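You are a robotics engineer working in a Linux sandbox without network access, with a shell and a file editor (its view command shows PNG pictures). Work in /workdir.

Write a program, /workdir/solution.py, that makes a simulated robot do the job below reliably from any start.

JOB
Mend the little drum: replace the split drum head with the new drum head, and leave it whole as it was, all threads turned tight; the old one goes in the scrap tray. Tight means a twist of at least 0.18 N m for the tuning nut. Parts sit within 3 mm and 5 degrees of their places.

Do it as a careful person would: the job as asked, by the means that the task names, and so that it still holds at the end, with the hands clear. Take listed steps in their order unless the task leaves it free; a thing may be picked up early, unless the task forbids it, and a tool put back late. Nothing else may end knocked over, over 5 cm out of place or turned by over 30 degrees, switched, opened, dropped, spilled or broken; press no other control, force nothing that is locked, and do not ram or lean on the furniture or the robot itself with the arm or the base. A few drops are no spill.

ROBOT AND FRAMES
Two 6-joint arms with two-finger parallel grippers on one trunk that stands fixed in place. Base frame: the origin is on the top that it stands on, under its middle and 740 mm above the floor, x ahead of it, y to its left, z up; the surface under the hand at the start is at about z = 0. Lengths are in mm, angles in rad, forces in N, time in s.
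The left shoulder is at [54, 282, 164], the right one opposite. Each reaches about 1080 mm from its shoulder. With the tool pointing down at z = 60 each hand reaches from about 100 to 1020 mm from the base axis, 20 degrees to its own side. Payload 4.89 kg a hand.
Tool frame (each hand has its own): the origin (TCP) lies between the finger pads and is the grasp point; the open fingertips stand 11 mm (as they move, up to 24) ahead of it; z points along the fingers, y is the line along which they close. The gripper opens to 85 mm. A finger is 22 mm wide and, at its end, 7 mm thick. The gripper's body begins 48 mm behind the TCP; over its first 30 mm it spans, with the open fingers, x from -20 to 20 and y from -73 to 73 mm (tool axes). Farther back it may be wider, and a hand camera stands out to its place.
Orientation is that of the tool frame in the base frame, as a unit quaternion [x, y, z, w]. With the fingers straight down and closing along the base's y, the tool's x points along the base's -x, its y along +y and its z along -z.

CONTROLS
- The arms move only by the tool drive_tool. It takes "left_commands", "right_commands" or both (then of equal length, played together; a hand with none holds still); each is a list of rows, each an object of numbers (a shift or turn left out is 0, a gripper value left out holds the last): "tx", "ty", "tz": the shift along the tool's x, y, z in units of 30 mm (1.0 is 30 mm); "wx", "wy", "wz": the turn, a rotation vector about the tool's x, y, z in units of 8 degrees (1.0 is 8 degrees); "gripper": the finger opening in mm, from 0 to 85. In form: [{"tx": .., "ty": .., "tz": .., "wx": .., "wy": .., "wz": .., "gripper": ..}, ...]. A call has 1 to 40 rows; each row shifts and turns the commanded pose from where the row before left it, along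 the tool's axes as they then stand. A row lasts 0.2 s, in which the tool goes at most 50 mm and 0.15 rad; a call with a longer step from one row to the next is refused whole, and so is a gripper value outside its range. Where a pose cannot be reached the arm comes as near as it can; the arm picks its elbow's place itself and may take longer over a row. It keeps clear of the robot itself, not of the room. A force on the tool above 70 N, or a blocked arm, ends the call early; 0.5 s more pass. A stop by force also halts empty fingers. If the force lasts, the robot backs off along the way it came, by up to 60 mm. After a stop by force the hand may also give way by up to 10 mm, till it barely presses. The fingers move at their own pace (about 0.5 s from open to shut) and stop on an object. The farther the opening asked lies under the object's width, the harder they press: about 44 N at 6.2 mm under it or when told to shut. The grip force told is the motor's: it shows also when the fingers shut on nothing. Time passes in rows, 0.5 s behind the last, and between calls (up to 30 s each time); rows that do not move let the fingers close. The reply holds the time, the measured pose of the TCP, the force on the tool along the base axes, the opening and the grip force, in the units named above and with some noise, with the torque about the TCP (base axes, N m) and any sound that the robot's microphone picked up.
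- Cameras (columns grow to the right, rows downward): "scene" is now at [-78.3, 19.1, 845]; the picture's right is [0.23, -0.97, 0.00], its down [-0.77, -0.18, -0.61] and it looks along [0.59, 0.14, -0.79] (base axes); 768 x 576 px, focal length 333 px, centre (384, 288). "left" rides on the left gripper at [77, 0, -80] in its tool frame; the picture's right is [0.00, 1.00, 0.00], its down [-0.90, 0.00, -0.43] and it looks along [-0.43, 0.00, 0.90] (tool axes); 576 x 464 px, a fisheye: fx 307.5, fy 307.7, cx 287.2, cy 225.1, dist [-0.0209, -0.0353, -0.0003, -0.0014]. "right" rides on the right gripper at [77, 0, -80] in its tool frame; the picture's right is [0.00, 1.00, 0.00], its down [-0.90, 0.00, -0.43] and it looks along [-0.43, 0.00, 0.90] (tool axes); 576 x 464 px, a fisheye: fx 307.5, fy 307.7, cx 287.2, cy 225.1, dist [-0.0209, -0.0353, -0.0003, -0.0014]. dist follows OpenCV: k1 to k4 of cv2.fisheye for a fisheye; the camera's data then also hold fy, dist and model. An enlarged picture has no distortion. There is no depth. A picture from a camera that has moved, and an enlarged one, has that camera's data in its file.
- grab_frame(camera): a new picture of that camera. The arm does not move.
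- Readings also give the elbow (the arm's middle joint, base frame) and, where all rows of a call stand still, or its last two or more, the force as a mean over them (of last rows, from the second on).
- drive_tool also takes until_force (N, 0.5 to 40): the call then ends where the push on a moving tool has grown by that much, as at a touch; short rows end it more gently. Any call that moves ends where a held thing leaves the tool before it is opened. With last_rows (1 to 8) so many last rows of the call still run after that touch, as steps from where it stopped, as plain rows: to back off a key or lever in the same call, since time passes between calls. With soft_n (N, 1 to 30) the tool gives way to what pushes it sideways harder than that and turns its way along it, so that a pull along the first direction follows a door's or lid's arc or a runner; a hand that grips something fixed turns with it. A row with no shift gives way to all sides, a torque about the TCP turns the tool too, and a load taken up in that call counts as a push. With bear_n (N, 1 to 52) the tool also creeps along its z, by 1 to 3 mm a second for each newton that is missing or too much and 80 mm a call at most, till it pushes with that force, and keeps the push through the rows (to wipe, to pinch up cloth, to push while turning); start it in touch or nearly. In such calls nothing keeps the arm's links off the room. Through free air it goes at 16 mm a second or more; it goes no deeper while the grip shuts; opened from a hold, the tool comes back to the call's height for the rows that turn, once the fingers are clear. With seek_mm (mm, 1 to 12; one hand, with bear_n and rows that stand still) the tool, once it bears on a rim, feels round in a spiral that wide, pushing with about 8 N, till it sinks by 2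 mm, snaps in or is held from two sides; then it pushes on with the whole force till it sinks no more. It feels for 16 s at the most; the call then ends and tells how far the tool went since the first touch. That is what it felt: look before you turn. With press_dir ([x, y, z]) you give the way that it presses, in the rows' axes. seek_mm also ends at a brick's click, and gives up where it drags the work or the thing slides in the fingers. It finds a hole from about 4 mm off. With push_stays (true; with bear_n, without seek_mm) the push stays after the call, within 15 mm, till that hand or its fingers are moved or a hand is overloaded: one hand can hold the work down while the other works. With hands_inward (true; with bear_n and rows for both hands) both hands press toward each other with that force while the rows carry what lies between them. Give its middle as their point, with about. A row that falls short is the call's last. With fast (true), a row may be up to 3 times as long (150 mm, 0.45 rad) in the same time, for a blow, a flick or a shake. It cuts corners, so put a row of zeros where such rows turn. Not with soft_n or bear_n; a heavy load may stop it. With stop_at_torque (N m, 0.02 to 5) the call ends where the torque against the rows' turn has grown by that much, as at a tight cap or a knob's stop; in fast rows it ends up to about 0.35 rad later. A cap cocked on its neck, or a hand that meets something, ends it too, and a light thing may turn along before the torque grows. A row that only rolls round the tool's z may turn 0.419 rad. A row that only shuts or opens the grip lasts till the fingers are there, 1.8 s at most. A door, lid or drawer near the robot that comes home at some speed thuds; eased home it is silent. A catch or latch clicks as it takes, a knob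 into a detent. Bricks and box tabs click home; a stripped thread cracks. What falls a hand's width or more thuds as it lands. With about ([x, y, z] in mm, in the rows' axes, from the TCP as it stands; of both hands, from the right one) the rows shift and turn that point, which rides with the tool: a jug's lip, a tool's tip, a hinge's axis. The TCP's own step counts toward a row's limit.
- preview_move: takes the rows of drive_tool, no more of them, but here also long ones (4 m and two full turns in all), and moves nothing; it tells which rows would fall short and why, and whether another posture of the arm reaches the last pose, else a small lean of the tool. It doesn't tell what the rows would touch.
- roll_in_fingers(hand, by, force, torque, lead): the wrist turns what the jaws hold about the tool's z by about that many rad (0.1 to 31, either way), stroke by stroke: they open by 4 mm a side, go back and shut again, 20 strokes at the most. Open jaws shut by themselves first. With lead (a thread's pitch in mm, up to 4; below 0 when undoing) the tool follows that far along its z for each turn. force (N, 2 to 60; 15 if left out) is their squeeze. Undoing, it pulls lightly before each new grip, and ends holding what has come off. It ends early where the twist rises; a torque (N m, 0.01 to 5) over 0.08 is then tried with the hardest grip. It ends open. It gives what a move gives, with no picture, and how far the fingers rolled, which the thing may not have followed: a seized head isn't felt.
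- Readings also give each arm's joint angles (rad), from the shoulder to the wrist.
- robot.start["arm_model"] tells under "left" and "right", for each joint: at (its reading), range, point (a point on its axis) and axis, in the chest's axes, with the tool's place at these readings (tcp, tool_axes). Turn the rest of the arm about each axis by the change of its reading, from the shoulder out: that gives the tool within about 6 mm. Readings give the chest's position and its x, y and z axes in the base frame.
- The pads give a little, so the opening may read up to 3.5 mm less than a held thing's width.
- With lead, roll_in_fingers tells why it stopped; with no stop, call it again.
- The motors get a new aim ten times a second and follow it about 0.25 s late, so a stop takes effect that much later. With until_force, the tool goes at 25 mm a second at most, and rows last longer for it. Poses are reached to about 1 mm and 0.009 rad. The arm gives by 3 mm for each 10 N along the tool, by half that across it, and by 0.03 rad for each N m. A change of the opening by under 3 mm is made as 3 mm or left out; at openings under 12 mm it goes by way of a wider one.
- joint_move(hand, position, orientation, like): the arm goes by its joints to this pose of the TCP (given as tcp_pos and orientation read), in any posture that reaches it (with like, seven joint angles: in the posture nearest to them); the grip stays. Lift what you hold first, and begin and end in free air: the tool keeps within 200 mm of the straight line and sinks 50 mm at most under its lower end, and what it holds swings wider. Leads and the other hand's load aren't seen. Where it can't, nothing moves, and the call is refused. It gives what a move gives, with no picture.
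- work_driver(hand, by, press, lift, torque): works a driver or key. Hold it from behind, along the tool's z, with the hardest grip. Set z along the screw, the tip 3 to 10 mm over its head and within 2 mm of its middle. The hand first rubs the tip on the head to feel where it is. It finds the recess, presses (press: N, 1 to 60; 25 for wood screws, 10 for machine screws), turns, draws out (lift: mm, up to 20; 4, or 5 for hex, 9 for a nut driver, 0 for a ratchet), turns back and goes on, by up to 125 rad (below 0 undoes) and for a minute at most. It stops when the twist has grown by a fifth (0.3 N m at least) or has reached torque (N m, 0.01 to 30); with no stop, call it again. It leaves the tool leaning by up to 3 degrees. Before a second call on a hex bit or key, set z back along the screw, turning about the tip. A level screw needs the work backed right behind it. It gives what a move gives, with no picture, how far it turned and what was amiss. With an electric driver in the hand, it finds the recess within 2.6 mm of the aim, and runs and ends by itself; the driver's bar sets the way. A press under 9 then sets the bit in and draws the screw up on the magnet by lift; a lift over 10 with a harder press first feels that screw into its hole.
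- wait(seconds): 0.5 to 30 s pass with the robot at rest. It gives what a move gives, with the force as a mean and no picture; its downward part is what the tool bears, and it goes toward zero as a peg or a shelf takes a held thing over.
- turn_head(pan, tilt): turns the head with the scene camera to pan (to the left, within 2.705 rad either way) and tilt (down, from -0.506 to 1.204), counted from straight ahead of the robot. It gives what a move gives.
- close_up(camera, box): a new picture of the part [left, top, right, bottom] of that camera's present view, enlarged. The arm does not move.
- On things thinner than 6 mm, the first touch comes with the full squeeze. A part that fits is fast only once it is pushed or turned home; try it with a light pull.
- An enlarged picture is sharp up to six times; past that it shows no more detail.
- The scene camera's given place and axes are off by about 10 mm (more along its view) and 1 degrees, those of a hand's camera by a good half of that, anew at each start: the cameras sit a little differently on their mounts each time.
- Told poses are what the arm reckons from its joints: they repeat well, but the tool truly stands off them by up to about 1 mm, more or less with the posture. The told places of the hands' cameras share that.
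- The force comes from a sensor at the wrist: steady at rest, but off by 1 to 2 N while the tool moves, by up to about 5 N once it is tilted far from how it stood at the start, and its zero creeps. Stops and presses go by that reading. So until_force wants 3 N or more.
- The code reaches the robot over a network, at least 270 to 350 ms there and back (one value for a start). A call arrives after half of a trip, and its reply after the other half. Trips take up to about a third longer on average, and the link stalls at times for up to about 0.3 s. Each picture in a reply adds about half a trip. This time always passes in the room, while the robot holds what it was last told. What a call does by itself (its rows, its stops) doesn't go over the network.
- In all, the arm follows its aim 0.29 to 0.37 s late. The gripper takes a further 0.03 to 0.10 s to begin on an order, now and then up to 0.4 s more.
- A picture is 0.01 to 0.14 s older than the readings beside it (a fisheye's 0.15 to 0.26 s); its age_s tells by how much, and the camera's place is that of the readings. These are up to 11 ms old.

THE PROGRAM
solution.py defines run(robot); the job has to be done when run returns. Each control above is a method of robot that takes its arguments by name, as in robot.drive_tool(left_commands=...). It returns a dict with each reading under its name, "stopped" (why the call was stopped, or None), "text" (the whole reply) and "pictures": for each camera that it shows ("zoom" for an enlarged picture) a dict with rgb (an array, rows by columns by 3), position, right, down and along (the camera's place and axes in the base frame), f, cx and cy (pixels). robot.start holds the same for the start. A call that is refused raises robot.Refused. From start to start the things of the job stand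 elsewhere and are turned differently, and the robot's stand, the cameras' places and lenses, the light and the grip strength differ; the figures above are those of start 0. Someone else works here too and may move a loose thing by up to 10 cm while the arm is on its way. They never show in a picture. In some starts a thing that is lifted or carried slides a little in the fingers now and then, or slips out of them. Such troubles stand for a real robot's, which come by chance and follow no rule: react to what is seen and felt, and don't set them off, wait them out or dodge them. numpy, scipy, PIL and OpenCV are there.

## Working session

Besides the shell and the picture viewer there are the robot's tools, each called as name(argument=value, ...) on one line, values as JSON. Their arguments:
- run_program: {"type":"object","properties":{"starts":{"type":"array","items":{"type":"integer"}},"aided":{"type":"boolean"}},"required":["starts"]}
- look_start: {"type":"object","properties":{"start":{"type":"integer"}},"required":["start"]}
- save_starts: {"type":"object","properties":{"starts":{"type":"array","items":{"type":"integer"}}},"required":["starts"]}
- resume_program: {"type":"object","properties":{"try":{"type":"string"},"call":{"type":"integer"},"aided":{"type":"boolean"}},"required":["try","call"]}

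Start 0 reads:
time_s: 0.0
left_tcp_pos: [648.3, 259.7, 279.3]
left_orientation: [0.0, 1.0, 0.0, 0.0]
left_contact_force: [0.2, -0.2, 0.1]
left_moment: [0.03, 0.03, 0.0]
left_width: 85.2
left_grip_force: 0.0
left_joint angles: [0.044, 0.253, 0.0, 1.457, 1.71, 1.571, 0.044]
left_elbow: [166.0, 407.8, 576.0]
right_tcp_pos: [551.0, -237.8, 364.2]
right_orientation: [0.001, 1.0, 0.0, 0.0]
right_contact_force: [-0.2, -0.1, -0.2]
right_moment: [0.01, -0.03, 0.0]
right_width: 85.2
right_grip_force: 0.0
right_joint angles: [0.098, 0.035, 0.0, 1.491, 1.525, 1.571, 0.098]
right_elbow: [74.0, -412.0, 588.9]
chest position: [0.2, 0.1, 164.0]
chest axes: [[1.0, -0.0004, 0.0], [0.0004, 1.0, 0.0], [0.0, 0.0, 1.0]]
head pan, tilt: [0.23, 0.915]
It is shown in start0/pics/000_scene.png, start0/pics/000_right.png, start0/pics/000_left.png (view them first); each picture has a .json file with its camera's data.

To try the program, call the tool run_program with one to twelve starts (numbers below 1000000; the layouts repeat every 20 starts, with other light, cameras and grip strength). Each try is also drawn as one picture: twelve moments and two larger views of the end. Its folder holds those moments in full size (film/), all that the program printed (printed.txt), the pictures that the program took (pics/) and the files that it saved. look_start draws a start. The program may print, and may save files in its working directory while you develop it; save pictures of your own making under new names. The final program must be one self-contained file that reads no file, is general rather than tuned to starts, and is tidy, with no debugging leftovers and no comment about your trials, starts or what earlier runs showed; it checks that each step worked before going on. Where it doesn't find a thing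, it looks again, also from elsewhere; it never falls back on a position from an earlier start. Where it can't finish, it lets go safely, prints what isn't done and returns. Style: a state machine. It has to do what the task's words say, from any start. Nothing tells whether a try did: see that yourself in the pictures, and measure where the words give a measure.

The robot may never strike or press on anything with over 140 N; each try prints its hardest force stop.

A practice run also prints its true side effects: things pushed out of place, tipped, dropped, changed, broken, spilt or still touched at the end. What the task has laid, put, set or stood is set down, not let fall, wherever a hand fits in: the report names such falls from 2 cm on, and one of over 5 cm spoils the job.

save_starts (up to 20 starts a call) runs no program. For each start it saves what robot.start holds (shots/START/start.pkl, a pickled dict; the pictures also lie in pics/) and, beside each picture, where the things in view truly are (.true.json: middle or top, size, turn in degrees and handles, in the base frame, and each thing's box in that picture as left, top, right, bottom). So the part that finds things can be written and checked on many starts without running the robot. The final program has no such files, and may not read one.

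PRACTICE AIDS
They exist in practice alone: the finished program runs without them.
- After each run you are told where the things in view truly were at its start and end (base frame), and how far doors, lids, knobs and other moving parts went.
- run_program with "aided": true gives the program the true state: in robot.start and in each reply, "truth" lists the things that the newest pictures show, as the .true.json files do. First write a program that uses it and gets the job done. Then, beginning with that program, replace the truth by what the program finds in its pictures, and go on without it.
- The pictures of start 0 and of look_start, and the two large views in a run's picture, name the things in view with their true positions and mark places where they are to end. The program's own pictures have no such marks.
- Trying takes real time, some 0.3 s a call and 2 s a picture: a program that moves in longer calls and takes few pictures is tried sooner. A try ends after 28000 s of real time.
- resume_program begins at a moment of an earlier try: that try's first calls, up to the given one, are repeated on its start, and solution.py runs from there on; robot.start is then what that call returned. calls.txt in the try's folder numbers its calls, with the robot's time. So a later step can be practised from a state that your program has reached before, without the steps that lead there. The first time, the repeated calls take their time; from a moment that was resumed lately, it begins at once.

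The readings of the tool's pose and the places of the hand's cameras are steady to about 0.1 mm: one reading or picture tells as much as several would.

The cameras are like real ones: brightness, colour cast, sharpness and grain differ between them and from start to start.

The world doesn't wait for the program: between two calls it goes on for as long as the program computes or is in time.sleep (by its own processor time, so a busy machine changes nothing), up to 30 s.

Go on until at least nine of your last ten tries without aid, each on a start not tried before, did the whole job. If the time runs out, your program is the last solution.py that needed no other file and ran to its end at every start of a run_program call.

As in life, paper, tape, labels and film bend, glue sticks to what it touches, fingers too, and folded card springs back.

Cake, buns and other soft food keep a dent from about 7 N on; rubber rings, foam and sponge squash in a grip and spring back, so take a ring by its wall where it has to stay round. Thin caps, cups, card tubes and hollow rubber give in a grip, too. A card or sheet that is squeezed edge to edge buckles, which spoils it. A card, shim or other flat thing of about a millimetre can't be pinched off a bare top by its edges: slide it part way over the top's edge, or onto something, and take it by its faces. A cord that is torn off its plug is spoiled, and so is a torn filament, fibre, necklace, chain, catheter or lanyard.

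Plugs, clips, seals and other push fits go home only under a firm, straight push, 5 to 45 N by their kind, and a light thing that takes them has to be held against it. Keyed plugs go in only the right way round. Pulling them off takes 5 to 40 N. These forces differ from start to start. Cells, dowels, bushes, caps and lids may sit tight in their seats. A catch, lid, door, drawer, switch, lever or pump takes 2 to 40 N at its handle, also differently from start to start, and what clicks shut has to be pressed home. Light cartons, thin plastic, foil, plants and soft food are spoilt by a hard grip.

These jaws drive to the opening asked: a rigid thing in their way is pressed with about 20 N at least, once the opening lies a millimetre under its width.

```bash
cd /workdir; ls -laR . | head -50; cat start0/pics/*.json; nproc; free -g; python3 -c "import cv2, numpy, scipy; print(cv2.__version__, numpy.__version__, scipy.__version__)"; pip list 2>/dev/null
```

```text
.:
total 16
drwxr-xr-x  4 agent agent 4096 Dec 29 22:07 .
drwxr-xr-x 22 root  root  4096 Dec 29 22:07 ..
drwxr-xr-x  2 agent agent 4096 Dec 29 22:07 pics
drwxr-xr-x  3 agent agent 4096 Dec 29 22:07 start0

./pics:
total 8
drwxr-xr-x 2 agent agent 4096 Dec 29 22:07 .
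drwxr-xr-x 4 agent agent 4096 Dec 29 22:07 ..

./start0:
total 12
drwxr-xr-x 3 agent agent 4096 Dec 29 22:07 .
drwxr-xr-x 4 agent agent 4096 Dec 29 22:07 ..
drwxr-xr-x 2 agent agent 4096 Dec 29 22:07 pics

./start0/pics:
total 1416
drwxr-xr-x 2 agent agent   4096 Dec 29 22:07 .
drwxr-xr-x 3 agent agent   4096 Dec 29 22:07 ..
-rw-r--r-- 1 agent agent    273 Jan  1  1970 000_left.json
-rw-r--r-- 1 agent agent 332784 Jan  1  1970 000_left.png
-rw-r--r-- 1 agent agent    272 Jan  1  1970 000_right.json
-rw-r--r-- 1 agent agent 412572 Jan  1  1970 000_right.png
-rw-r--r-- 1 agent agent    194 Jan  1  1970 000_scene.json
-rw-r--r-- 1 agent agent 677428 Jan  1  1970 000_scene.png
{"position": [571.2, 259.8, 359.0], "right": [0.0011, 1.0, -0.0003], "down": [0.9023, -0.0008, 0.4313], "along": [0.4313, -0.0007, -0.9023], "f": 307.5, "cx": 287.2, "cy": 225.1, "fy": 307.7, "dist": [-0.0209, -0.0353, -0.0003, -0.0014], "model": "fisheye", "age_s": 0.242}{"position": [474.3, -236.7, 445.6], "right": [0.0017, 1.0, 0.0005], "down": [0.9022, -0.0017, 0.4313], "along": [0.4313, -0.0003, -0.9022], "f": 307.5, "cx": 287.2, "cy": 225.1, "fy": 307.7, "dist": [-0.0209, -0.0353, -0.0003, -0.0014], "model": "fisheye", "age_s": 0.17}{"position": [-78.3, 19.1, 845.0], "right": [0.2275, -0.9738, 0.0], "down": [-0.7715, -0.1803, -0.6102], "along": [0.5942, 0.1388, -0.7923], "f": 333.4, "cx": 384.0, "cy": 288.0, "age_s": 0.039}2
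               total        used        free      shared  buff/cache   available
Mem:               3           0           3           0           0           3
Swap:              0           0           0
4.12.0 2.3.5 1.16.1
```

View /workdir/start0/pics/000_scene.png

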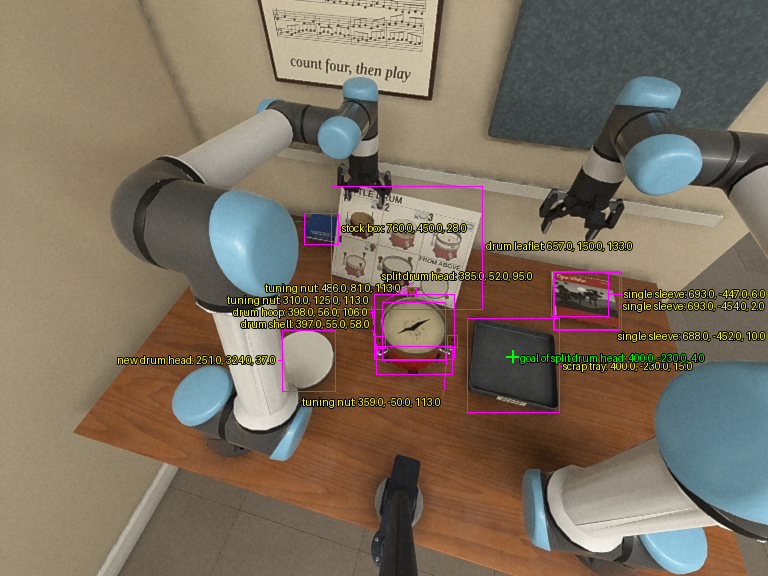

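View /workdir/start0/pics/000_right.png

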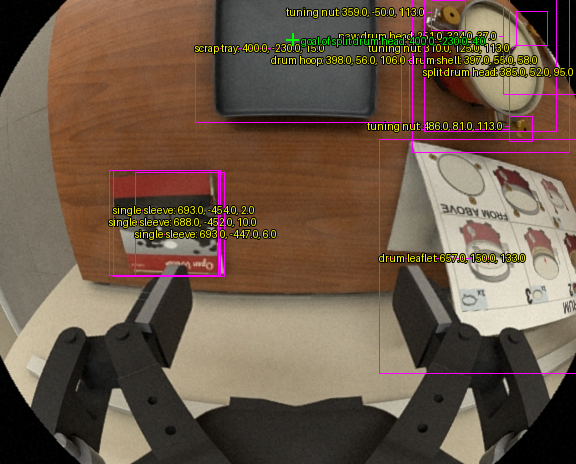

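View /workdir/start0/pics/000_left.png

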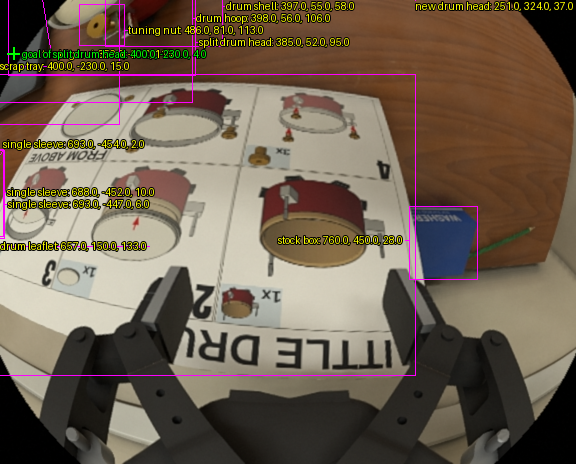

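save_starts(starts=[0,1,2,3,4,5,6,7,8,9,10,11,12,13,14,15,16,17,18,19])

```text
shots/0: start.pkl, pics/000_scene.true.json, pics/000_right.true.json, pics/000_left.true.json
shots/1: start.pkl, pics/000_scene.true.json, pics/000_right.true.json, pics/000_left.true.json
shots/2: start.pkl, pics/000_scene.true.json, pics/000_right.true.json, pics/000_left.true.json
shots/3: start.pkl, pics/000_scene.true.json, pics/000_right.true.json, pics/000_left.true.json
shots/4: start.pkl, pics/000_scene.true.json, pics/000_right.true.json, pics/000_left.true.json
shots/5: start.pkl, pics/000_scene.true.json, pics/000_right.true.json, pics/000_left.true.json
shots/6: start.pkl, pics/000_scene.true.json, pics/000_right.true.json, pics/000_left.true.json
shots/7: start.pkl, pics/000_scene.true.json, pics/000_right.true.json, pics/000_left.true.json
shots/8: start.pkl, pics/000_scene.true.json, pics/000_right.true.json, pics/000_left.true.json
shots/9: start.pkl, pics/000_scene.true.json, pics/000_right.true.json, pics/000_left.true.json
shots/10: start.pkl, pics/000_scene.true.json, pics/000_right.true.json, pics/000_left.true.json
shots/11: start.pkl, pics/000_scene.true.json, pics/000_right.true.json, pics/000_left.true.json
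shots/12: start.pkl, pics/000_scene.true.json, pics/000_right.true.json, pics/000_left.true.json
shots/13: start.pkl, pics/000_scene.true.json, pics/000_right.true.json, pics/000_left.true.json
shots/14: start.pkl, pics/000_scene.true.json, pics/000_right.true.json, pics/000_left.true.json
shots/15: start.pkl, pics/000_scene.true.json, pics/000_right.true.json, pics/000_left.true.json
shots/16: start.pkl, pics/000_scene.true.json, pics/000_right.true.json, pics/000_left.true.json
shots/17: start.pkl, pics/000_scene.true.json, pics/000_right.true.json, pics/000_left.true.json
shots/18: start.pkl, pics/000_scene.true.json, pics/000_right.true.json, pics/000_left.true.json
shots/19: start.pkl, pics/000_scene.true.json, pics/000_right.true.json, pics/000_left.true.json
```

```bash
cd /workdir; ls shots/0 shots/0/pics; cat shots/0/pics/000_scene.true.json; python3 -c "
import pickle
d=pickle.load(open('shots/0/start.pkl','rb'))
for k,v in d.items():
    if k!='pictures': print(k, v)
    else:
        for c,p in v.items(): print(c,{a:(b if a!='rgb' else b.shape) for a,b in p.items()})
"
```

```text
shots/0:
pics
start.pkl

shots/0/pics:
000_left.json
000_left.png
000_left.true.json
000_right.json
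000_right.png
000_right.true.json
000_scene.json
000_scene.png
000_scene.true.json
{"time_s": 0.0, "things": [{"name": "drum shell", "centre": [397.0, 55.0, 58.0], "size": [205.0, 201.0, 116.0], "yaw": -74.0, "tilt": 0, "foot_top_z": [0.0, 116.0], "box": [376, 346, 452, 374]}, {"name": "new drum head", "centre": [251.0, 324.0, 37.0], "size": [174.0, 174.0, 14.0], "yaw": 164.0, "tilt": 0, "foot_top_z": [30.0, 44.0], "box": [282, 330, 335, 391]}, {"name": "drum hoop", "centre": [398.0, 56.0, 106.0], "size": [210.0, 203.0, 20.0], "yaw": -74.0, "tilt": 0, "foot_top_z": [96.0, 116.0], "box": [374, 294, 454, 359]}, {"name": "tuning nut", "centre": [486.0, 81.0, 113.0], "size": [26.0, 26.0, 28.0], "yaw": -74.0, "tilt": 0, "foot_top_z": [99.0, 127.0], "box": [407, 287, 416, 297]}, {"name": "tuning nut", "centre": [310.0, 125.0, 113.0], "size": [26.0, 26.0, 28.0], "yaw": -74.0, "tilt": 0, "foot_top_z": [99.0, 127.0], "box": [375, 336, 385, 348]}, {"name": "tuning nut", "centre": [359.0, -50.0, 113.0], "size": [26.0, 26.0, 28.0], "yaw": -74.0, "tilt": 0, "foot_top_z": [99.0, 127.0], "box": [447, 335, 457, 347]}, {"name": "split drum head", "centre": [385.0, 52.0, 95.0], "size": [174.0, 174.0, 14.0], "yaw": -74.0, "tilt": 0, "foot_top_z": [88.0, 102.0], "box": [382, 302, 445, 360]}, {"name": "scrap", "top": [400.0, -230.0, 4.0], "size": [219.0, 219.0], "yaw": -90.0}, {"name": "drum leaflet", "centre": [657.0, 150.0, 133.0], "size": [420.0, 193.0, 265.0], "yaw": -95.0, "tilt": 0, "foot_top_z": [0.0, 265.0], "box": [331, 186, 482, 309]}, {"name": "stock box", "centre": [760.0, 450.0, 28.0], "size": [130.0, 85.0, 55.0], "yaw": -89.0, "tilt": 0, "foot_top_z": [0.0, 55.0], "box": [304, 213, 338, 244]}, {"name": "scrap tray", "centre": [400.0, -230.0, 15.0], "size": [225.0, 225.0, 30.0],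 "yaw": -90.0, "tilt": 0, "foot_top_z": [0.0, 30.0], "box": [467, 318, 559, 412]}, {"name": "single sleeve", "centre": [688.0, -452.0, 10.0], "size": [184.0, 184.0, 4.0], "yaw": -89.0, "tilt": 0, "foot_top_z": [8.0, 12.0], "box": [553, 272, 621, 329]}, {"name": "single sleeve", "centre": [693.0, -447.0, 6.0], "size": [184.0, 184.0, 4.0], "yaw": -89.0, "tilt": 0, "foot_top_z": [4.0, 8.0], "box": [551, 271, 608, 316]}, {"name": "single sleeve", "centre": [693.0, -454.0, 2.0], "size": [184.0, 184.0, 4.0], "yaw": -93.0, "tilt": 0, "foot_top_z": [0.0, 4.0], "box": [554, 271, 619, 330]}]}stopped None
text time_s: 0.0
left_tcp_pos: [648.3, 259.7, 279.3]
left_orientation: [0.0, 1.0, 0.0, 0.0]
left_contact_force: [0.2, -0.2, 0.1]
left_moment: [0.03, 0.03, 0.0]
left_width: 85.2
left_grip_force: 0.0
left_joint angles: [0.044, 0.253, 0.0, 1.457, 1.71, 1.571, 0.044]
left_elbow: [166.0, 407.8, 576.0]
right_tcp_pos: [551.0, -237.8, 364.2]
right_orientation: [0.001, 1.0, 0.0, 0.0]
right_contact_force: [-0.2, -0.1, -0.2]
right_moment: [0.01, -0.03, 0.0]
right_width: 85.2
right_grip_force: 0.0
right_joint angles: [0.098, 0.035, 0.0, 1.491, 1.525, 1.571, 0.098]
right_elbow: [74.0, -412.0, 588.9]
chest position: [0.2, 0.1, 164.0]
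chest axes: [[1.0, -0.0004, 0.0], [0.0004, 1.0, 0.0], [0.0, 0.0, 1.0]]
head pan, tilt: [0.23, 0.915]
time_s 0.0
left_tcp_pos [648.3, 259.7, 279.3]
left_orientation [0.0, 1.0, 0.0, 0.0]
left_contact_force [0.2, -0.2, 0.1]
left_moment [0.03, 0.03, 0.0]
left_width 85.2
left_grip_force 0.0
left_joint angles [0.044, 0.253, 0.0, 1.457, 1.71, 1.571, 0.044]
left_elbow [166.0, 407.8, 576.0]
right_tcp_pos [551.0, -237.8, 364.2]
right_orientation [0.001, 1.0, 0.0, 0.0]
right_contact_force [-0.2, -0.1, -0.2]
right_moment [0.01, -0.03, 0.0]
right_width 85.2
right_grip_force 0.0
right_joint angles [0.098, 0.035, 0.0, 1.491, 1.525, 1.571, 0.098]
right_elbow [74.0, -412.0, 588.9]
chest position [0.2, 0.1, 164.0]
chest axes [[1.0, -0.0004, 0.0], [0.0004, 1.0, 0.0], [0.0, 0.0, 1.0]]
head pan, tilt [0.23, 0.915]
scene {'position': array([-78.3,  19.1, 845. ]), 'right': array([ 0.2275, -0.9738,  0.    ]), 'down': array([-0.7715, -0.1803, -0.6102]), 'along': array([ 0.5942,  0.1388, -0.7923]), 'f': 333.4, 'cx': 384.0, 'cy': 288.0, 'age_s': 0.039, 'rgb': (576, 768, 3)}
right {'position': array([ 474.3, -236.7,  445.6]), 'right': array([1.7e-03, 1.0e+00, 5.0e-04]), 'down': array([ 0.9022, -0.0017,  0.4313]), 'along': array([ 4.313e-01, -3.000e-04, -9.022e-01]), 'f': 307.5, 'cx': 287.2, 'cy': 225.1, 'fy': 307.7, 'dist': array([-0.0209, -0.0353, -0.0003, -0.0014]), 'model': 'fisheye', 'age_s': 0.17, 'rgb': (464, 576, 3)}
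left {'position': array([571.2, 259.8, 359. ]), 'right': array([ 1.1e-03,  1.0e+00, -3.0e-04]), 'down': array([ 9.023e-01, -8.000e-04,  4.313e-01]), 'along': array([ 4.313e-01, -7.000e-04, -9.023e-01]), 'f': 307.5, 'cx': 287.2, 'cy': 225.1, 'fy': 307.7, 'dist': array([-0.0209, -0.0353, -0.0003, -0.0014]), 'model': 'fisheye', 'age_s': 0.242, 'rgb': (464, 576, 3)}
arm_model {'left': {'at': [0.04416, 0.25307, 0.00017, 1.45648, 1.70955, 1.57062, 0.04398], 'range': [[-2.96706, 2.96706], [-1.65806, 1.95477], [0.0, 0.0], [0.03491, 2.86234], [-1.15192, 4.76475], [-2.96706, 2.96706], [-3.05433, 3.05433]], 'point': [[60.0, 420.0, 0.0], [53.9, 282.1, 0.0], [53.9, 282.1, 0.0], [166.0, 408.3, 411.5], [553.8, 391.2, 357.3], [548.2, 264.3, 357.3], [648.1, 259.8, 257.3]], 'axis': [[0.0, 0.0, -1.0], [0.0442, 0.999, 0.0], [0.0, 0.0, 0.0], [0.0442, 0.999, 0.0], [-0.0442, -0.999, 0.0], [0.999, -0.0442, 0.0001], [-0.0001, 0.0002, 1.0]], 'slides': [False, False, False, False, False, False, False], 'tcp': [648.1, 259.8, 115.3], 'tool_axes': [[-1.0, 0.0002, -0.0001], [0.0002, 1.0, -0.0002], [0.0001, -0.0002, -1.0]]}, 'right': {'at': [0.09704, 0.03508, 0.0, 1.49086, 1.52612, 1.57045, 0.09791], 'range': [[-2.96706, 2.96706], [-1.65806, 1.95477], [0.0, 0.0], [0.03491, 2.86234], [-1.15192, 4.76475], [-2.96706, 2.96706], [-3.05433, 3.05433]], 'point': [[60.0, -420.0, 0.0], [46.6, -282.6, 0.0], [46.6, -282.6, 0.0], [74.1, -411.6, 424.8], [463.9, -373.6, 442.3], [451.6, -247.2, 442.3], [551.1, -237.5, 342.4]], 'axis': [[0.0, 0.0, 1.0], [-0.0969, 0.9953, 0.0], [0.0, 0.0, 0.0], [-0.0969, 0.9953, 0.0], [0.0969, -0.9953, 0.0], [-0.9953, -0.0969, -0.0001], [0.0001, 0.0004, -1.0]], 'slides': [False, False, False, False, False, False, False], 'tcp': [551.1, -237.4, 200.3], 'tool_axes': [[-1.0, 0.0009, -0.0001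], [0.0009, 1.0, 0.0004], [0.0001, 0.0004, -1.0]]}}
```

```bash
cd /workdir; mkdir -p v; python3 -c "
import cv2, numpy as np
for k in range(0,20,4):
    ims=[cv2.imread(f'shots/{i}/pics/000_scene.png') for i in range(k,k+4)]
    for i,im in enumerate(ims): cv2.putText(im,str(k+i),(10,30),0,1,(0,255,255),2)
    cv2.imwrite(f'v/m{k}.png',np.vstack([np.hstack(ims[:2]),np.hstack(ims[2:])]))
"
```

```text
(no output)
```

View /workdir/v/m0.png

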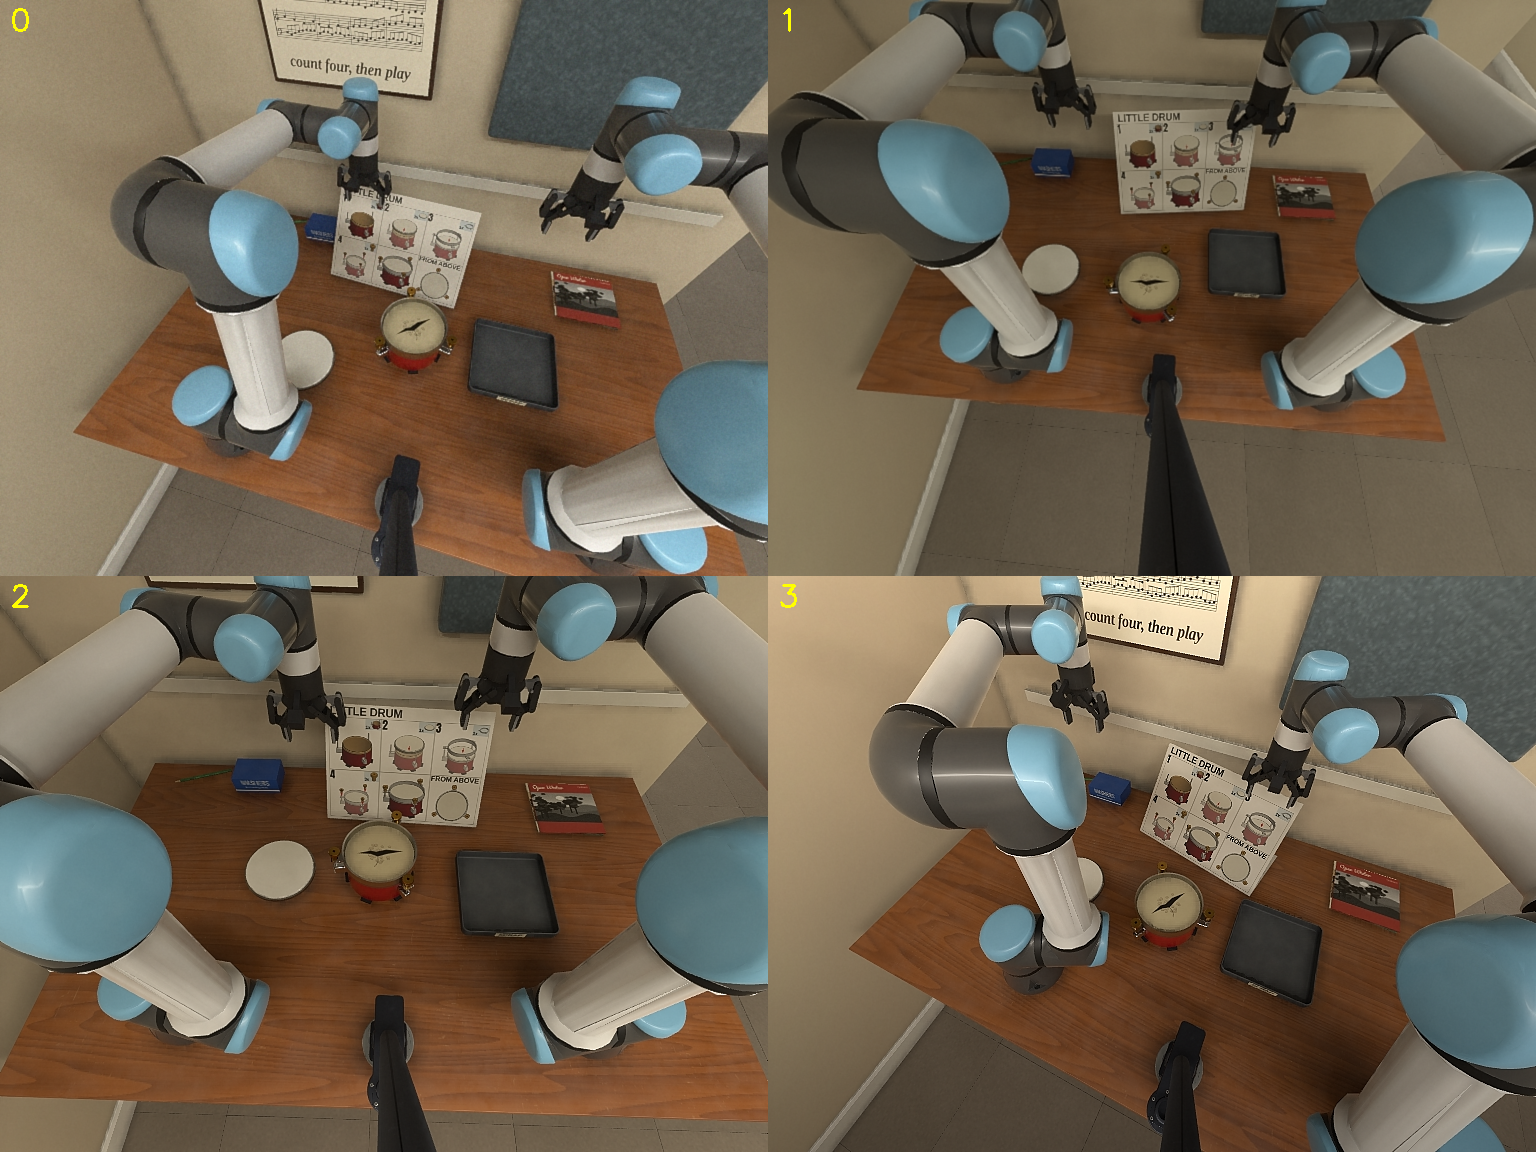

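```bash
cd /workdir; python3 -c "
import json,pickle,numpy as np
for i in range(20):
    T={}
    L=[]
    for c in ['scene','left','right']:
        for t in json.load(open(f'shots/{i}/pics/000_{c}.true.json'))['things']:
            k=(t['name'],tuple(t.get('centre',t.get('top'))))
            T[k]=t
    d=pickle.load(open(f'shots/{i}/start.pkl','rb'))
    print('---',i,d['left_tcp_pos'],d['right_tcp_pos'],d['head pan, tilt'],d['chest position'], d['pictures']['scene']['f'])
    for k,t in T.items():
        if t['name']=='scrap': continue
        print('   ',t['name'],[int(x) for x in k[1]],[int(x) for x in t['size']],int(t['yaw']), end=';')
    print()
"
```

```text
--- 0 [648.3, 259.7, 279.3] [551.0, -237.8, 364.2] [0.23, 0.915] [0.2, 0.1, 164.0] 333.4
    drum shell [397, 55, 58] [205, 201, 116] -74;    new drum head [251, 324, 37] [174, 174, 14] 164;    drum hoop [398, 56, 106] [210, 203, 20] -74;    tuning nut [486, 81, 113] [26, 26, 28] -74;    tuning nut [310, 125, 113] [26, 26, 28] -74;    tuning nut [359, -50, 113] [26, 26, 28] -74;    split drum head [385, 52, 95] [174, 174, 14] -74;    drum leaflet [657, 150, 133] [420, 193, 265] -95;    stock box [760, 450, 28] [130, 85, 55] -89;    scrap tray [400, -230, 15] [225, 225, 30] -90;    single sleeve [688, -452, 10] [184, 184, 4] -89;    single sleeve [693, -447, 6] [184, 184, 4] -89;    single sleeve [693, -454, 2] [184, 184, 4] -93;
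--- 1 [612.5, 288.2, 301.1] [579.9, -182.1, 302.0] [0.075, 1.114] [-0.0, -0.2, 164.3] 301.8
    drum shell [276, 50, 58] [205, 201, 116] -112;    new drum head [318, 354, 37] [174, 174, 14] 152;    drum hoop [276, 50, 106] [210, 203, 20] -112;    tuning nut [362, 16, 113] [26, 26, 28] -112;    tuning nut [248, 159, 113] [26, 26, 28] -112;    tuning nut [182, -10, 113] [26, 26, 28] -112;    split drum head [264, 55, 95] [174, 174, 14] -112;    drum leaflet [688, -20, 133] [420, 193, 265] -83;    scrap tray [400, -230, 15] [225, 225, 30] -90;    stock box [760, 450, 28] [130, 85, 55] -89;    round block [318, 354, 21] [100, 100, 42] 152;    single sleeve [688, -452, 10] [184, 184, 4] -89;    single sleeve [693, -447, 6] [184, 184, 4] -89;    single sleeve [693, -454, 2] [184, 184, 4] -93;
--- 2 [532.7, 175.3, 324.1] [532.5, -176.8, 367.1] [0.019, 1.021] [0.1, -0.1, 164.0] 372.8
    drum shell [410, 26, 58] [205, 201, 116] -111;    new drum head [384, 277, 37] [174, 174, 14] 169;    drum hoop [411, 26, 106] [210, 203, 20] -111;    tuning nut [496, -8, 113] [26, 26, 28] -111;    tuning nut [383, 134, 113] [26, 26, 28] -111;    tuning nut [316, -35, 113] [26, 26, 28] -111;    split drum head [398, 30, 95] [174, 174, 14] -111;    drum leaflet [665, -30, 133] [420, 193, 265] -92;    stock box [710, 400, 28] [130, 85, 55] -89;    scrap tray [350, -280, 15] [225, 225, 30] -90;
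--- 3 [580.4, 521.8, 364.7] [560.9, 14.2, 319.4] [0.41, 0.942] [-0.0, 0.0, 164.1] 325.7
    drum shell [327, 164, 58] [205, 201, 116] -57;    new drum head [306, 448, 37] [174, 174, 14] 169;    drum hoop [328, 165, 106] [210, 203, 20] -57;    tuning nut [405, 214, 113] [26, 26, 28] -57;    tuning nut [223, 206, 113] [26, 26, 28] -57;    tuning nut [321, 52, 113] [26, 26, 28] -57;    split drum head [316, 157, 95] [174, 174, 14] -57;    drum leaflet [634, 145, 133] [420, 193, 265] -104;    stock box [710, 550, 28] [130, 85, 55] -89;    scrap tray [350, -130, 15] [225, 225, 30] -90;    pencil [725, 730, 3] [170, 8, 7] -70;
--- 4 [544.5, 439.2, 388.9] [474.6, -10.5, 346.0] [0.155, 1.119] [0.1, -0.1, 163.9] 333.9
    drum shell [220, 114, 58] [205, 201, 116] -123;    new drum head [411, 392, 37] [174, 174, 14] 167;    drum hoop [221, 113, 106] [210, 203, 20] -123;    tuning nut [297, 63, 113] [26, 26, 28] -123;    tuning nut [215, 225, 113] [26, 26, 28] -123;    tuning nut [116, 73, 113] [26, 26, 28] -123;    split drum head [209, 121, 95] [174, 174, 14] -123;    drum leaflet [662, 70, 133] [420, 193, 265] -95;    scrap tray [350, -180, 15] [225, 225, 30] -90;    stock box [710, 500, 28] [130, 85, 55] -89;
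--- 5 [496.4, 261.8, 383.4] [462.8, -105.7, 369.7] [0.079, 1.054] [0.1, -0.1, 163.8] 306.2
    drum shell [362, 99, 58] [205, 201, 116] -60;    new drum head [375, 398, 37] [174, 174, 14] -178;    drum hoop [363, 100, 106] [210, 203, 20] -60;    tuning nut [442, 146, 113] [26, 26, 28] -60;    tuning nut [260, 145, 113] [26, 26, 28] -60;    tuning nut [352, -12, 113] [26, 26, 28] -60;    split drum head [351, 93, 95] [174, 174, 14] -60;    drum leaflet [632, -16, 133] [420, 193, 265] -94;    scrap tray [350, -180, 15] [225, 225, 30] -90;
--- 6 [488.9, 392.5, 310.9] [542.2, -142.8, 325.6] [0.234, 0.953] [-0.2, 0.0, 164.0] 330.8
    drum shell [416, 113, 58] [205, 201, 116] -122;    new drum head [279, 392, 37] [174, 174, 14] -149;    drum hoop [417, 112, 106] [210, 203, 20] -122;    tuning nut [495, 64, 113] [26, 26, 28] -122;    tuning nut [409, 224, 113] [26, 26, 28] -122;    tuning nut [313, 70, 113] [26, 26, 28] -122;    split drum head [406, 119, 95] [174, 174, 14] -122;    drum leaflet [710, 16, 133] [420, 193, 265] -95;    scrap tray [400, -180, 15] [225, 225, 30] -90;    stock box [760, 500, 28] [130, 85, 55] -89;    single sleeve [688, -401, 10] [184, 184, 4] -89;    single sleeve [693, -397, 6] [184, 184, 4] -89;    single sleeve [694, -404, 2] [184, 184, 4] -93;
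--- 7 [524.3, 328.2, 368.4] [524.1, -200.7, 384.0] [0.099, 1.115] [-0.0, -0.0, 163.9] 294.0
    drum shell [218, 57, 58] [205, 201, 116] -114;    new drum head [432, 346, 37] [174, 174, 14] 174;    drum hoop [219, 57, 106] [210, 203, 20] -114;    tuning nut [303, 19, 113] [26, 26, 28] -114;    tuning nut [196, 167, 113] [26, 26, 28] -114;    tuning nut [122, 1, 113] [26, 26, 28] -114;    split drum head [207, 62, 95] [174, 174, 14] -114;    drum leaflet [678, 118, 133] [420, 193, 265] -96;    scrap tray [400, -230, 15] [225, 225, 30] -90;    stock box [760, 450, 28] [130, 85, 55] -89;
--- 8 [516.9, 574.4, 300.9] [559.3, -40.8, 343.1] [0.215, 1.119] [0.0, 0.1, 164.0] 290.4
    drum shell [210, 116, 58] [205, 201, 116] -69;    new drum head [304, 391, 37] [174, 174, 14] 180;    drum hoop [211, 117, 106] [210, 203, 20] -69;    tuning nut [296, 150, 113] [26, 26, 28] -69;    tuning nut [116, 177, 113] [26, 26, 28] -69;    tuning nut [182, 8, 113] [26, 26, 28] -69;    split drum head [198, 112, 95] [174, 174, 14] -69;    drum leaflet [619, 117, 133] [420, 193, 265] -78;    stock box [710, 500, 28] [130, 85, 55] -89;    pencil [725, 680, 3] [170, 8, 7] -70;    scrap tray [350, -180, 15] [225, 225, 30] -90;
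--- 9 [506.6, 240.2, 369.4] [461.1, -112.5, 378.4] [-0.035, 0.995] [0.0, 0.0, 164.1] 303.4
    drum shell [493, 84, 58] [205, 201, 116] -95;    new drum head [409, 329, 37] [174, 174, 14] -167;    drum hoop [494, 84, 106] [210, 203, 20] -95;    tuning nut [585, 75, 113] [26, 26, 28] -95;    tuning nut [436, 180, 113] [26, 26, 28] -95;    tuning nut [420, -1, 113] [26, 26, 28] -95;    split drum head [480, 85, 95] [174, 174, 14] -95;    scrap tray [400, -230, 15] [225, 225, 30] -90;    drum leaflet [723, 10, 133] [420, 193, 265] -89;
--- 10 [505.0, 377.1, 318.9] [544.1, -131.8, 309.0] [0.222, 1.052] [0.1, 0.0, 163.9] 323.5
    drum shell [398, 129, 58] [205, 201, 116] -81;    new drum head [356, 393, 37] [174, 174, 14] -150;    drum hoop [399, 129, 106] [210, 203, 20] -81;    tuning nut [489, 142, 113] [26, 26, 28] -81;    tuning nut [320, 209, 113] [26, 26, 28] -81;    tuning nut [347, 29, 113] [26, 26, 28] -81;    split drum head [386, 127, 95] [174, 174, 14] -81;    drum leaflet [659, 198, 133] [420, 193, 265] -97;    scrap tray [350, -180, 15] [225, 225, 30] -90;    stock box [710, 500, 28] [130, 85, 55] -89;    single sleeve [638, -402, 10] [184, 184, 4] -89;    single sleeve [643, -397, 6] [184, 184, 4] -89;    single sleeve [643, -404, 2] [184, 184, 4] -93;
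--- 11 [493.4, 266.8, 355.5] [529.9, -184.6, 304.0] [0.066, 1.112] [-0.0, -0.1, 163.9] 369.6
    drum shell [184, 60, 58] [205, 201, 116] -102;    new drum head [323, 338, 37] [174, 174, 14] -173;    drum hoop [185, 60, 106] [210, 203, 20] -102;    tuning nut [275, 41, 113] [26, 26, 28] -102;    tuning nut [139, 162, 113] [26, 26, 28] -102;    tuning nut [102, -16, 113] [26, 26, 28] -102;    split drum head [172, 63, 95] [174, 174, 14] -102;    scrap tray [400, -230, 15] [225, 225, 30] -90;    drum leaflet [674, 125, 133] [420, 193, 265] -99;    single sleeve [688, -452, 10] [184, 184, 4] -89;    single sleeve [693, -447, 6] [184, 184, 4] -89;    single sleeve [693, -454, 2] [184, 184, 4] -93;
--- 12 [560.8, 299.4, 344.8] [546.7, -127.0, 348.7] [0.271, 0.988] [0.1, -0.2, 163.9] 376.9
    drum shell [370, 71, 58] [205, 201, 116] -104;    new drum head [290, 328, 37] [174, 174, 14] -174;    drum hoop [371, 71, 106] [210, 203, 20] -104;    tuning nut [459, 49, 113] [26, 26, 28] -104;    tuning nut [328, 175, 113] [26, 26, 28] -104;    tuning nut [285, -2, 113] [26, 26, 28] -104;    split drum head [357, 74, 95] [174, 174, 14] -104;    drum leaflet [672, 81, 133] [420, 193, 265] -83;    scrap tray [400, -230, 15] [225, 225, 30] -90;    stock box [760, 450, 28] [130, 85, 55] -89;
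--- 13 [569.0, 440.5, 304.2] [548.0, -121.9, 284.2] [0.157, 1.119] [0.1, -0.0, 163.9] 351.7
    drum shell [360, 87, 58] [205, 201, 116] -100;    new drum head [454, 346, 37] [174, 174, 14] -158;    drum hoop [361, 87, 106] [210, 203, 20] -100;    tuning nut [452, 71, 113] [26, 26, 28] -100;    tuning nut [312, 187, 113] [26, 26, 28] -100;    tuning nut [281, 8, 113] [26, 26, 28] -100;    split drum head [348, 89, 95] [174, 174, 14] -100;    drum leaflet [695, 6, 133] [420, 193, 265] -88;    scrap tray [400, -180, 15] [225, 225, 30] -90;    stock box [760, 500, 28] [130, 85, 55] -89;    single sleeve [688, -402, 10] [184, 184, 4] -89;    single sleeve [693, -397, 6] [184, 184, 4] -89;    single sleeve [693, -404, 2] [184, 184, 4] -93;    pencil [775, 680, 3] [170, 8, 7] -70;
--- 14 [434.7, 428.8, 359.0] [474.9, -0.6, 294.3] [0.293, 1.016] [0.2, -0.2, 164.0] 363.4
    drum shell [407, 165, 58] [205, 201, 116] -77;    new drum head [477, 410, 37] [174, 174, 14] -176;    drum hoop [408, 165, 106] [210, 203, 20] -77;    tuning nut [497, 186, 113] [26, 26, 28] -77;    tuning nut [323, 238, 113] [26, 26, 28] -77;    tuning nut [365, 61, 113] [26, 26, 28] -77;    split drum head [395, 162, 95] [174, 174, 14] -77;    scrap tray [400, -130, 15] [225, 225, 30] -90;    drum leaflet [707, 138, 133] [420, 193, 265] -90;
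--- 15 [578.2, 472.4, 339.2] [547.2, -123.7, 283.6] [0.183, 1.033] [-0.1, 0.1, 164.0] 321.3
    drum shell [363, 128, 58] [205, 201, 116] -103;    new drum head [324, 400, 37] [174, 174, 14] -176;    drum hoop [364, 127, 106] [210, 203, 20] -103;    tuning nut [453, 106, 113] [26, 26, 28] -103;    tuning nut [321, 231, 113] [26, 26, 28] -103;    tuning nut [278, 54, 113] [26, 26, 28] -103;    split drum head [351, 131, 95] [174, 174, 14] -103;    drum leaflet [672, -3, 133] [420, 193, 265] -85;    scrap tray [400, -180, 15] [225, 225, 30] -90;    stock box [760, 500, 28] [130, 85, 55] -89;    single sleeve [688, -402, 10] [184, 184, 4] -89;    single sleeve [693, -397, 6] [184, 184, 4] -89;    single sleeve [693, -404, 2] [184, 184, 4] -93;    pencil [775, 680, 3] [170, 8, 7] -70;
--- 16 [522.2, 204.2, 285.8] [579.9, -268.7, 311.5] [0.094, 1.084] [-0.0, -0.0, 163.9] 360.5
    drum shell [294, 41, 58] [205, 201, 116] -78;    new drum head [380, 359, 37] [174, 174, 14] -147;    drum hoop [295, 42, 106] [210, 203, 20] -78;    tuning nut [384, 60, 113] [26, 26, 28] -78;    tuning nut [212, 117, 113] [26, 26, 28] -78;    tuning nut [249, -61, 113] [26, 26, 28] -78;    split drum head [282, 39, 95] [174, 174, 14] -78;    round block [380, 359, 21] [100, 100, 42] -147;    drum leaflet [686, -16, 133] [420, 193, 265] -86;    scrap tray [400, -230, 15] [225, 225, 30] -90;    single sleeve [688, -452, 10] [184, 184, 4] -89;    single sleeve [693, -447, 6] [184, 184, 4] -89;    single sleeve [693, -454, 2] [184, 184, 4] -93;    stock box [760, 450, 28] [130, 85, 55] -89;
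--- 17 [493.4, 267.2, 383.4] [537.9, -158.2, 374.8] [0.365, 0.988] [-0.0, 0.0, 164.1] 306.5
    drum shell [398, 101, 58] [205, 201, 116] -112;    new drum head [419, 391, 37] [174, 174, 14] 148;    drum hoop [398, 100, 106] [210, 203, 20] -112;    tuning nut [483, 66, 113] [26, 26, 28] -112;    tuning nut [371, 209, 113] [26, 26, 28] -112;    tuning nut [303, 41, 113] [26, 26, 28] -112;    split drum head [386, 105, 95] [174, 174, 14] -112;    drum leaflet [660, -1, 133] [420, 193, 265] -94;    scrap tray [350, -180, 15] [225, 225, 30] -90;    single sleeve [638, -402, 10] [184, 184, 4] -89;
--- 18 [480.1, 290.8, 367.5] [551.2, -103.7, 326.4] [0.15, 1.058] [-0.0, -0.1, 163.9] 377.2
    drum shell [363, 101, 58] [205, 201, 116] -89;    new drum head [285, 344, 37] [174, 174, 14] -170;    drum hoop [364, 101, 106] [210, 203, 20] -89;    tuning nut [456, 102, 113] [26, 26, 28] -89;    tuning nut [297, 192, 113] [26, 26, 28] -89;    tuning nut [299, 10, 113] [26, 26, 28] -89;    split drum head [351, 101, 95] [174, 174, 14] -89;    drum leaflet [695, 17, 133] [420, 193, 265] -85;    scrap tray [400, -230, 15] [225, 225, 30] -90;
--- 19 [413.9, 520.0, 327.5] [560.6, 28.5, 317.7] [0.23, 1.143] [-0.0, -0.1, 164.1] 362.5
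    drum shell [242, 138, 58] [205, 201, 116] -72;    new drum head [259, 397, 37] [174, 174, 14] 159;    drum hoop [243, 138, 106] [210, 203, 20] -72;    tuning nut [330, 167, 113] [26, 26, 28] -72;    tuning nut [152, 204, 113] [26, 26, 28] -72;    tuning nut [209, 31, 113] [26, 26, 28] -72;    split drum head [230, 134, 95] [174, 174, 14] -72;    drum leaflet [629, 105, 133] [420, 193, 265] -95;    scrap tray [350, -130, 15] [225, 225, 30] -90;    stock box [710, 550, 28] [130, 85, 55] -89;
```

```bash
cd /workdir; cat > base.py <<'EOF'
import math
import numpy as np
import cv2
from scipy.spatial.transform import Rotation as Rot

def down(yaw):
    """Tool pointing down; yaw 0 has the hand camera on the robot's side and the jaws closing along y."""
    return Rot.from_euler('z', yaw).as_matrix() @ np.diag([-1.0, 1.0, -1.0])

class Arms:
    def __init__(self, robot):
        self.robot = robot
        self.last = robot.start
    def call(self, name, **kw):
        r = getattr(self.robot, name)(**kw)
        if 'left_tcp_pos' in r:
            self.last = r
        return r
    def pos(self, h): return np.array(self.last[h + '_tcp_pos'], float)
    def rot(self, h): return Rot.from_quat(self.last[h + '_orientation']).as_matrix()
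    def rows(self, p0, R0, p1, R1, step=45.0, turn=0.14, grip=None, n=None):
        rv = Rot.from_matrix(R0.T @ R1).as_rotvec()
        if n is None:
            n = max(1, math.ceil(np.linalg.norm(p1 - p0) / step), math.ceil(np.linalg.norm(rv) / turn))
        out = []
        for i in range(n):
            R = R0 @ Rot.from_rotvec(rv * i / n).as_matrix()
            t = R.T @ (p1 - p0) / n / 30.0
            w = rv / n / math.radians(8)
            row = dict(tx=t[0], ty=t[1], tz=t[2], wx=w[0], wy=w[1], wz=w[2])
            row = {k: float(v) for k, v in row.items()}
            if grip is not None: row['gripper'] = float(grip)
            out.append(row)
        return out
    def go(self, h, p, R=None, grip=None, step=45.0, **kw):
        R = self.rot(h) if R is None else R
        rows = self.rows(self.pos(h), self.rot(h), np.array(p, float), R, step=step, grip=grip)
        while rows:
            r = self.call('drive_tool', **{h + '_commands': rows[:40]}, **kw)
            rows = rows[40:]
            if r['stopped']: break
        return r
EOF
cat > e1.py <<'EOF'
def run(robot):
    A = Arms(robot)
    print([k for k in robot.start], robot.start.get('truth'))
    r = A.call('close_up', camera='scene', box=[325,180,490,310]); print(r['text'], list(r))
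    r = A.call('close_up', camera='scene', box=[360,280,470,380])
    r = A.call('close_up', camera='scene', box=[460,310,570,420])
    r = A.go('left', [420, 400, 330], down(0)); print(r['text'], list(r), list(r['pictures']))
    r = A.go('right', [400, 52, 230], down(0)); print(r['text'])
    r = A.call('grab_frame', camera='right'); print(r['text'])
    r = A.call('close_up', camera='right', box=[140,0,440,240])
    r = A.go('right', [400, -150, 250], down(0))
    Rt = Rot.from_euler('z', math.pi/2).as_matrix() @ Rot.from_euler('y', -math.radians(35)).as_matrix() @ down(0)
    r = A.go('right', [370, -130, 130], Rt); print(r['text'])
    r = A.call('grab_frame', camera='right')
    r = A.call('close_up', camera='right', box=[140,40,440,280])
    r = A.go('right', [400, -200, 300], down(0))
    r = A.go('left', [290, 324, 200], down(0)); print(r['text'])
    r = A.call('grab_frame', camera='left')
    r = A.go('left', [290, 324, 300], down(0))
    Rt = Rot.from_euler('y', -math.radians(35)).as_matrix() @ down(0)
    r = A.go('left', [480, 150, 260], Rt)
    r = A.call('grab_frame', camera='left')
    r = A.call('close_up', camera='left', box=[290,40,576,280])
    r = A.call('close_up', camera='left', box=[0,40,290,280])
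EOF
cat base.py e1.py > solution.py
```

```text
(no output)
```

run_program(starts=[0], aided=true)

```text
start 0: the program ran to its end; ended at 25 s after 19 calls; force stops 0; side effects: none; picture: runs/002_start0/film.png
truly, at the start (base frame, mm): drum shell middle [397.0, 55.0, 58.0], turned -74.0 degrees; new drum head middle [251.0, 324.0, 37.0], turned 164.0 degrees; drum hoop middle [398.0, 56.0, 106.0], turned -74.0 degrees; tuning nut middle [486.0, 81.0, 113.0], turned -74.0 degrees; tuning nut middle [310.0, 125.0, 113.0], turned -74.0 degrees; tuning nut middle [359.0, -50.0, 113.0], turned -74.0 degrees; split drum head middle [385.0, 52.0, 95.0], turned -74.0 degrees; scrap top [400.0, -230.0, 4.0], turned -90.0 degrees; drum leaflet middle [657.0, 150.0, 133.0], turned -95.0 degrees; stock box middle [760.0, 450.0, 28.0], turned -89.0 degrees; scrap tray middle [400.0, -230.0, 15.0], turned -90.0 degrees; single sleeve middle [688.0, -452.0, 10.0], turned -89.0 degrees; single sleeve middle [693.0, -447.0, 6.0], turned -89.0 degrees; single sleeve middle [693.0, -454.0, 2.0], turned -93.0 degrees
truly, at the end (base frame, mm): drum shell middle [397.0, 55.0, 58.0], turned -74.0 degrees; new drum head middle [251.0, 324.0, 37.0], turned 164.0 degrees; drum hoop middle [398.0, 56.0, 106.0], turned -74.0 degrees; tuning nut middle [486.0, 81.0, 113.0], turned -74.0 degrees; tuning nut middle [310.0, 125.0, 113.0], turned -74.0 degrees; tuning nut middle [359.0, -50.0, 113.0], turned -74.0 degrees; split drum head middle [385.0, 52.0, 95.0], turned -74.0 degrees; scrap top [400.0, -230.0, 4.0], turned -90.0 degrees; drum leaflet middle [657.0, 150.0, 133.0], turned -95.0 degrees; scrap tray middle [400.0, -230.0, 15.0],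 turned -90.0 degrees
bout the tool's z of", 'chest position', 'chest axes', 'head pan, tilt', 'truth', 'pictures'] []
time_s: 6.3
left_tcp_pos: [419.9, 400.2, 329.5]
left_orientation: [0.0, 1.0, 0.0, 0.0]
left_contact_force: [-0.1, 0.1, 0.0]
left_moment: [0.0, -0.02, 0.0]
left_width: 85.2
left_grip_force: 0.0
left_joint angles: [-0.325, -0.379, 0.0, 1.916, 1.538, 1.571, -0.326]
left_elbow: [-86.9, 363.0, 559.0]
right_tcp_pos: [399.6, 52.2, 229.3]
right_orientation: [0.001, 1.0, -0.002, 0.0]
right_contact_force: [0.2, -0.6, 0.1]
right_moment: [0.07, 0.01, 0.01]
right_width: 85.2
right_grip_force: 0.0
right_joint angles: [0.716, 0.211, 0.0, 1.637, 1.848, 1.574, 0.717]
right_elbow: [122.9, -356.1, 580.0]
right joints allow a turn about the tool's z of: [2.269, -3.665]
chest position: [0.2, 0.1, 164.0]
chest axes: [[1.0, 0.0001, 0.0], [-0.0001, 1.0, 0.0], [0.0, 0.0, 1.0]]
head pan, tilt: [0.23, 0.915]
taken
time_s: 12.7
left_tcp_pos: [420.0, 400.1, 329.5]
left_orientation: [0.0, 1.0, 0.0, 0.0]
left_contact_force: [-0.2, -0.5, 0.0]
left_moment: [0.08, -0.03, 0.0]
left_width: 85.2
left_grip_force: 0.1
left_joint angles: [-0.326, -0.379, 0.0, 1.918, 1.538, 1.571, -0.326]
left_elbow: [-86.9, 363.0, 559.0]
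right_tcp_pos: [369.4, -130.8, 130.1]
right_orientation: [0.676, -0.672, -0.213, -0.213]
right_contact_force: [0.2, -0.1, -0.1]
right_moment: [0.03, 0.0, 0.0]
right_width: 85.2
right_grip_force: 0.0
right_joint angles: [0.051, -0.187, 0.0, 2.471, 2.32, 0.958, -1.517]
right_elbow: [-19.0, -417.2, 582.0]
right joints allow a turn about the tool's z of: [4.538, -1.396]
chest position: [0.2, 0.1, 164.0]
chest axes: [[1.0, 0.0, 0.0], [0.0, 1.0, 0.0], [0.0, 0.0, 1.0]]
head pan, tilt: [0.23, 0.915]
time_s: 19.0
left_tcp_pos: [289.8, 324.1, 200.4]
left_orientation: [0.0, 1.0, 0.001, 0.001]
left_contact_force: [0.4, 0.2, 0.4]
left_moment: [-0.01, 0.07, 0.01]
left_width: 85.2
left_grip_force: 0.1
left_joint angles: [-0.171, -0.721, 0.0, 2.396, 1.677, 1.573, -0.173]
left_elbow: [-215.1, 365.0, 483.0]
right_tcp_pos: [399.9, -199.0, 300.5]
right_orientation: [0.001, 1.0, -0.003, -0.001]
right_contact_force: [-0.4, 0.3, -0.2]
right_moment: [-0.03, -0.05, 0.0]
right_width: 85.2
right_grip_force: 0.0
right_joint angles: [0.243, -0.255, 0.0, 1.908, 1.651, 1.576, 0.244]
right_elbow: [-45.0, -439.0, 575.0]
left joints allow a turn about the tool's z of: [2.793, -3.142]
chest position: [0.2, 0.1, 164.0]
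chest axes: [[1.0, 0.0001, 0.0], [-0.0001, 1.0, 0.0], [0.0, 0.0, 1.0]]
head pan, tilt: [0.23, 0.915]
```

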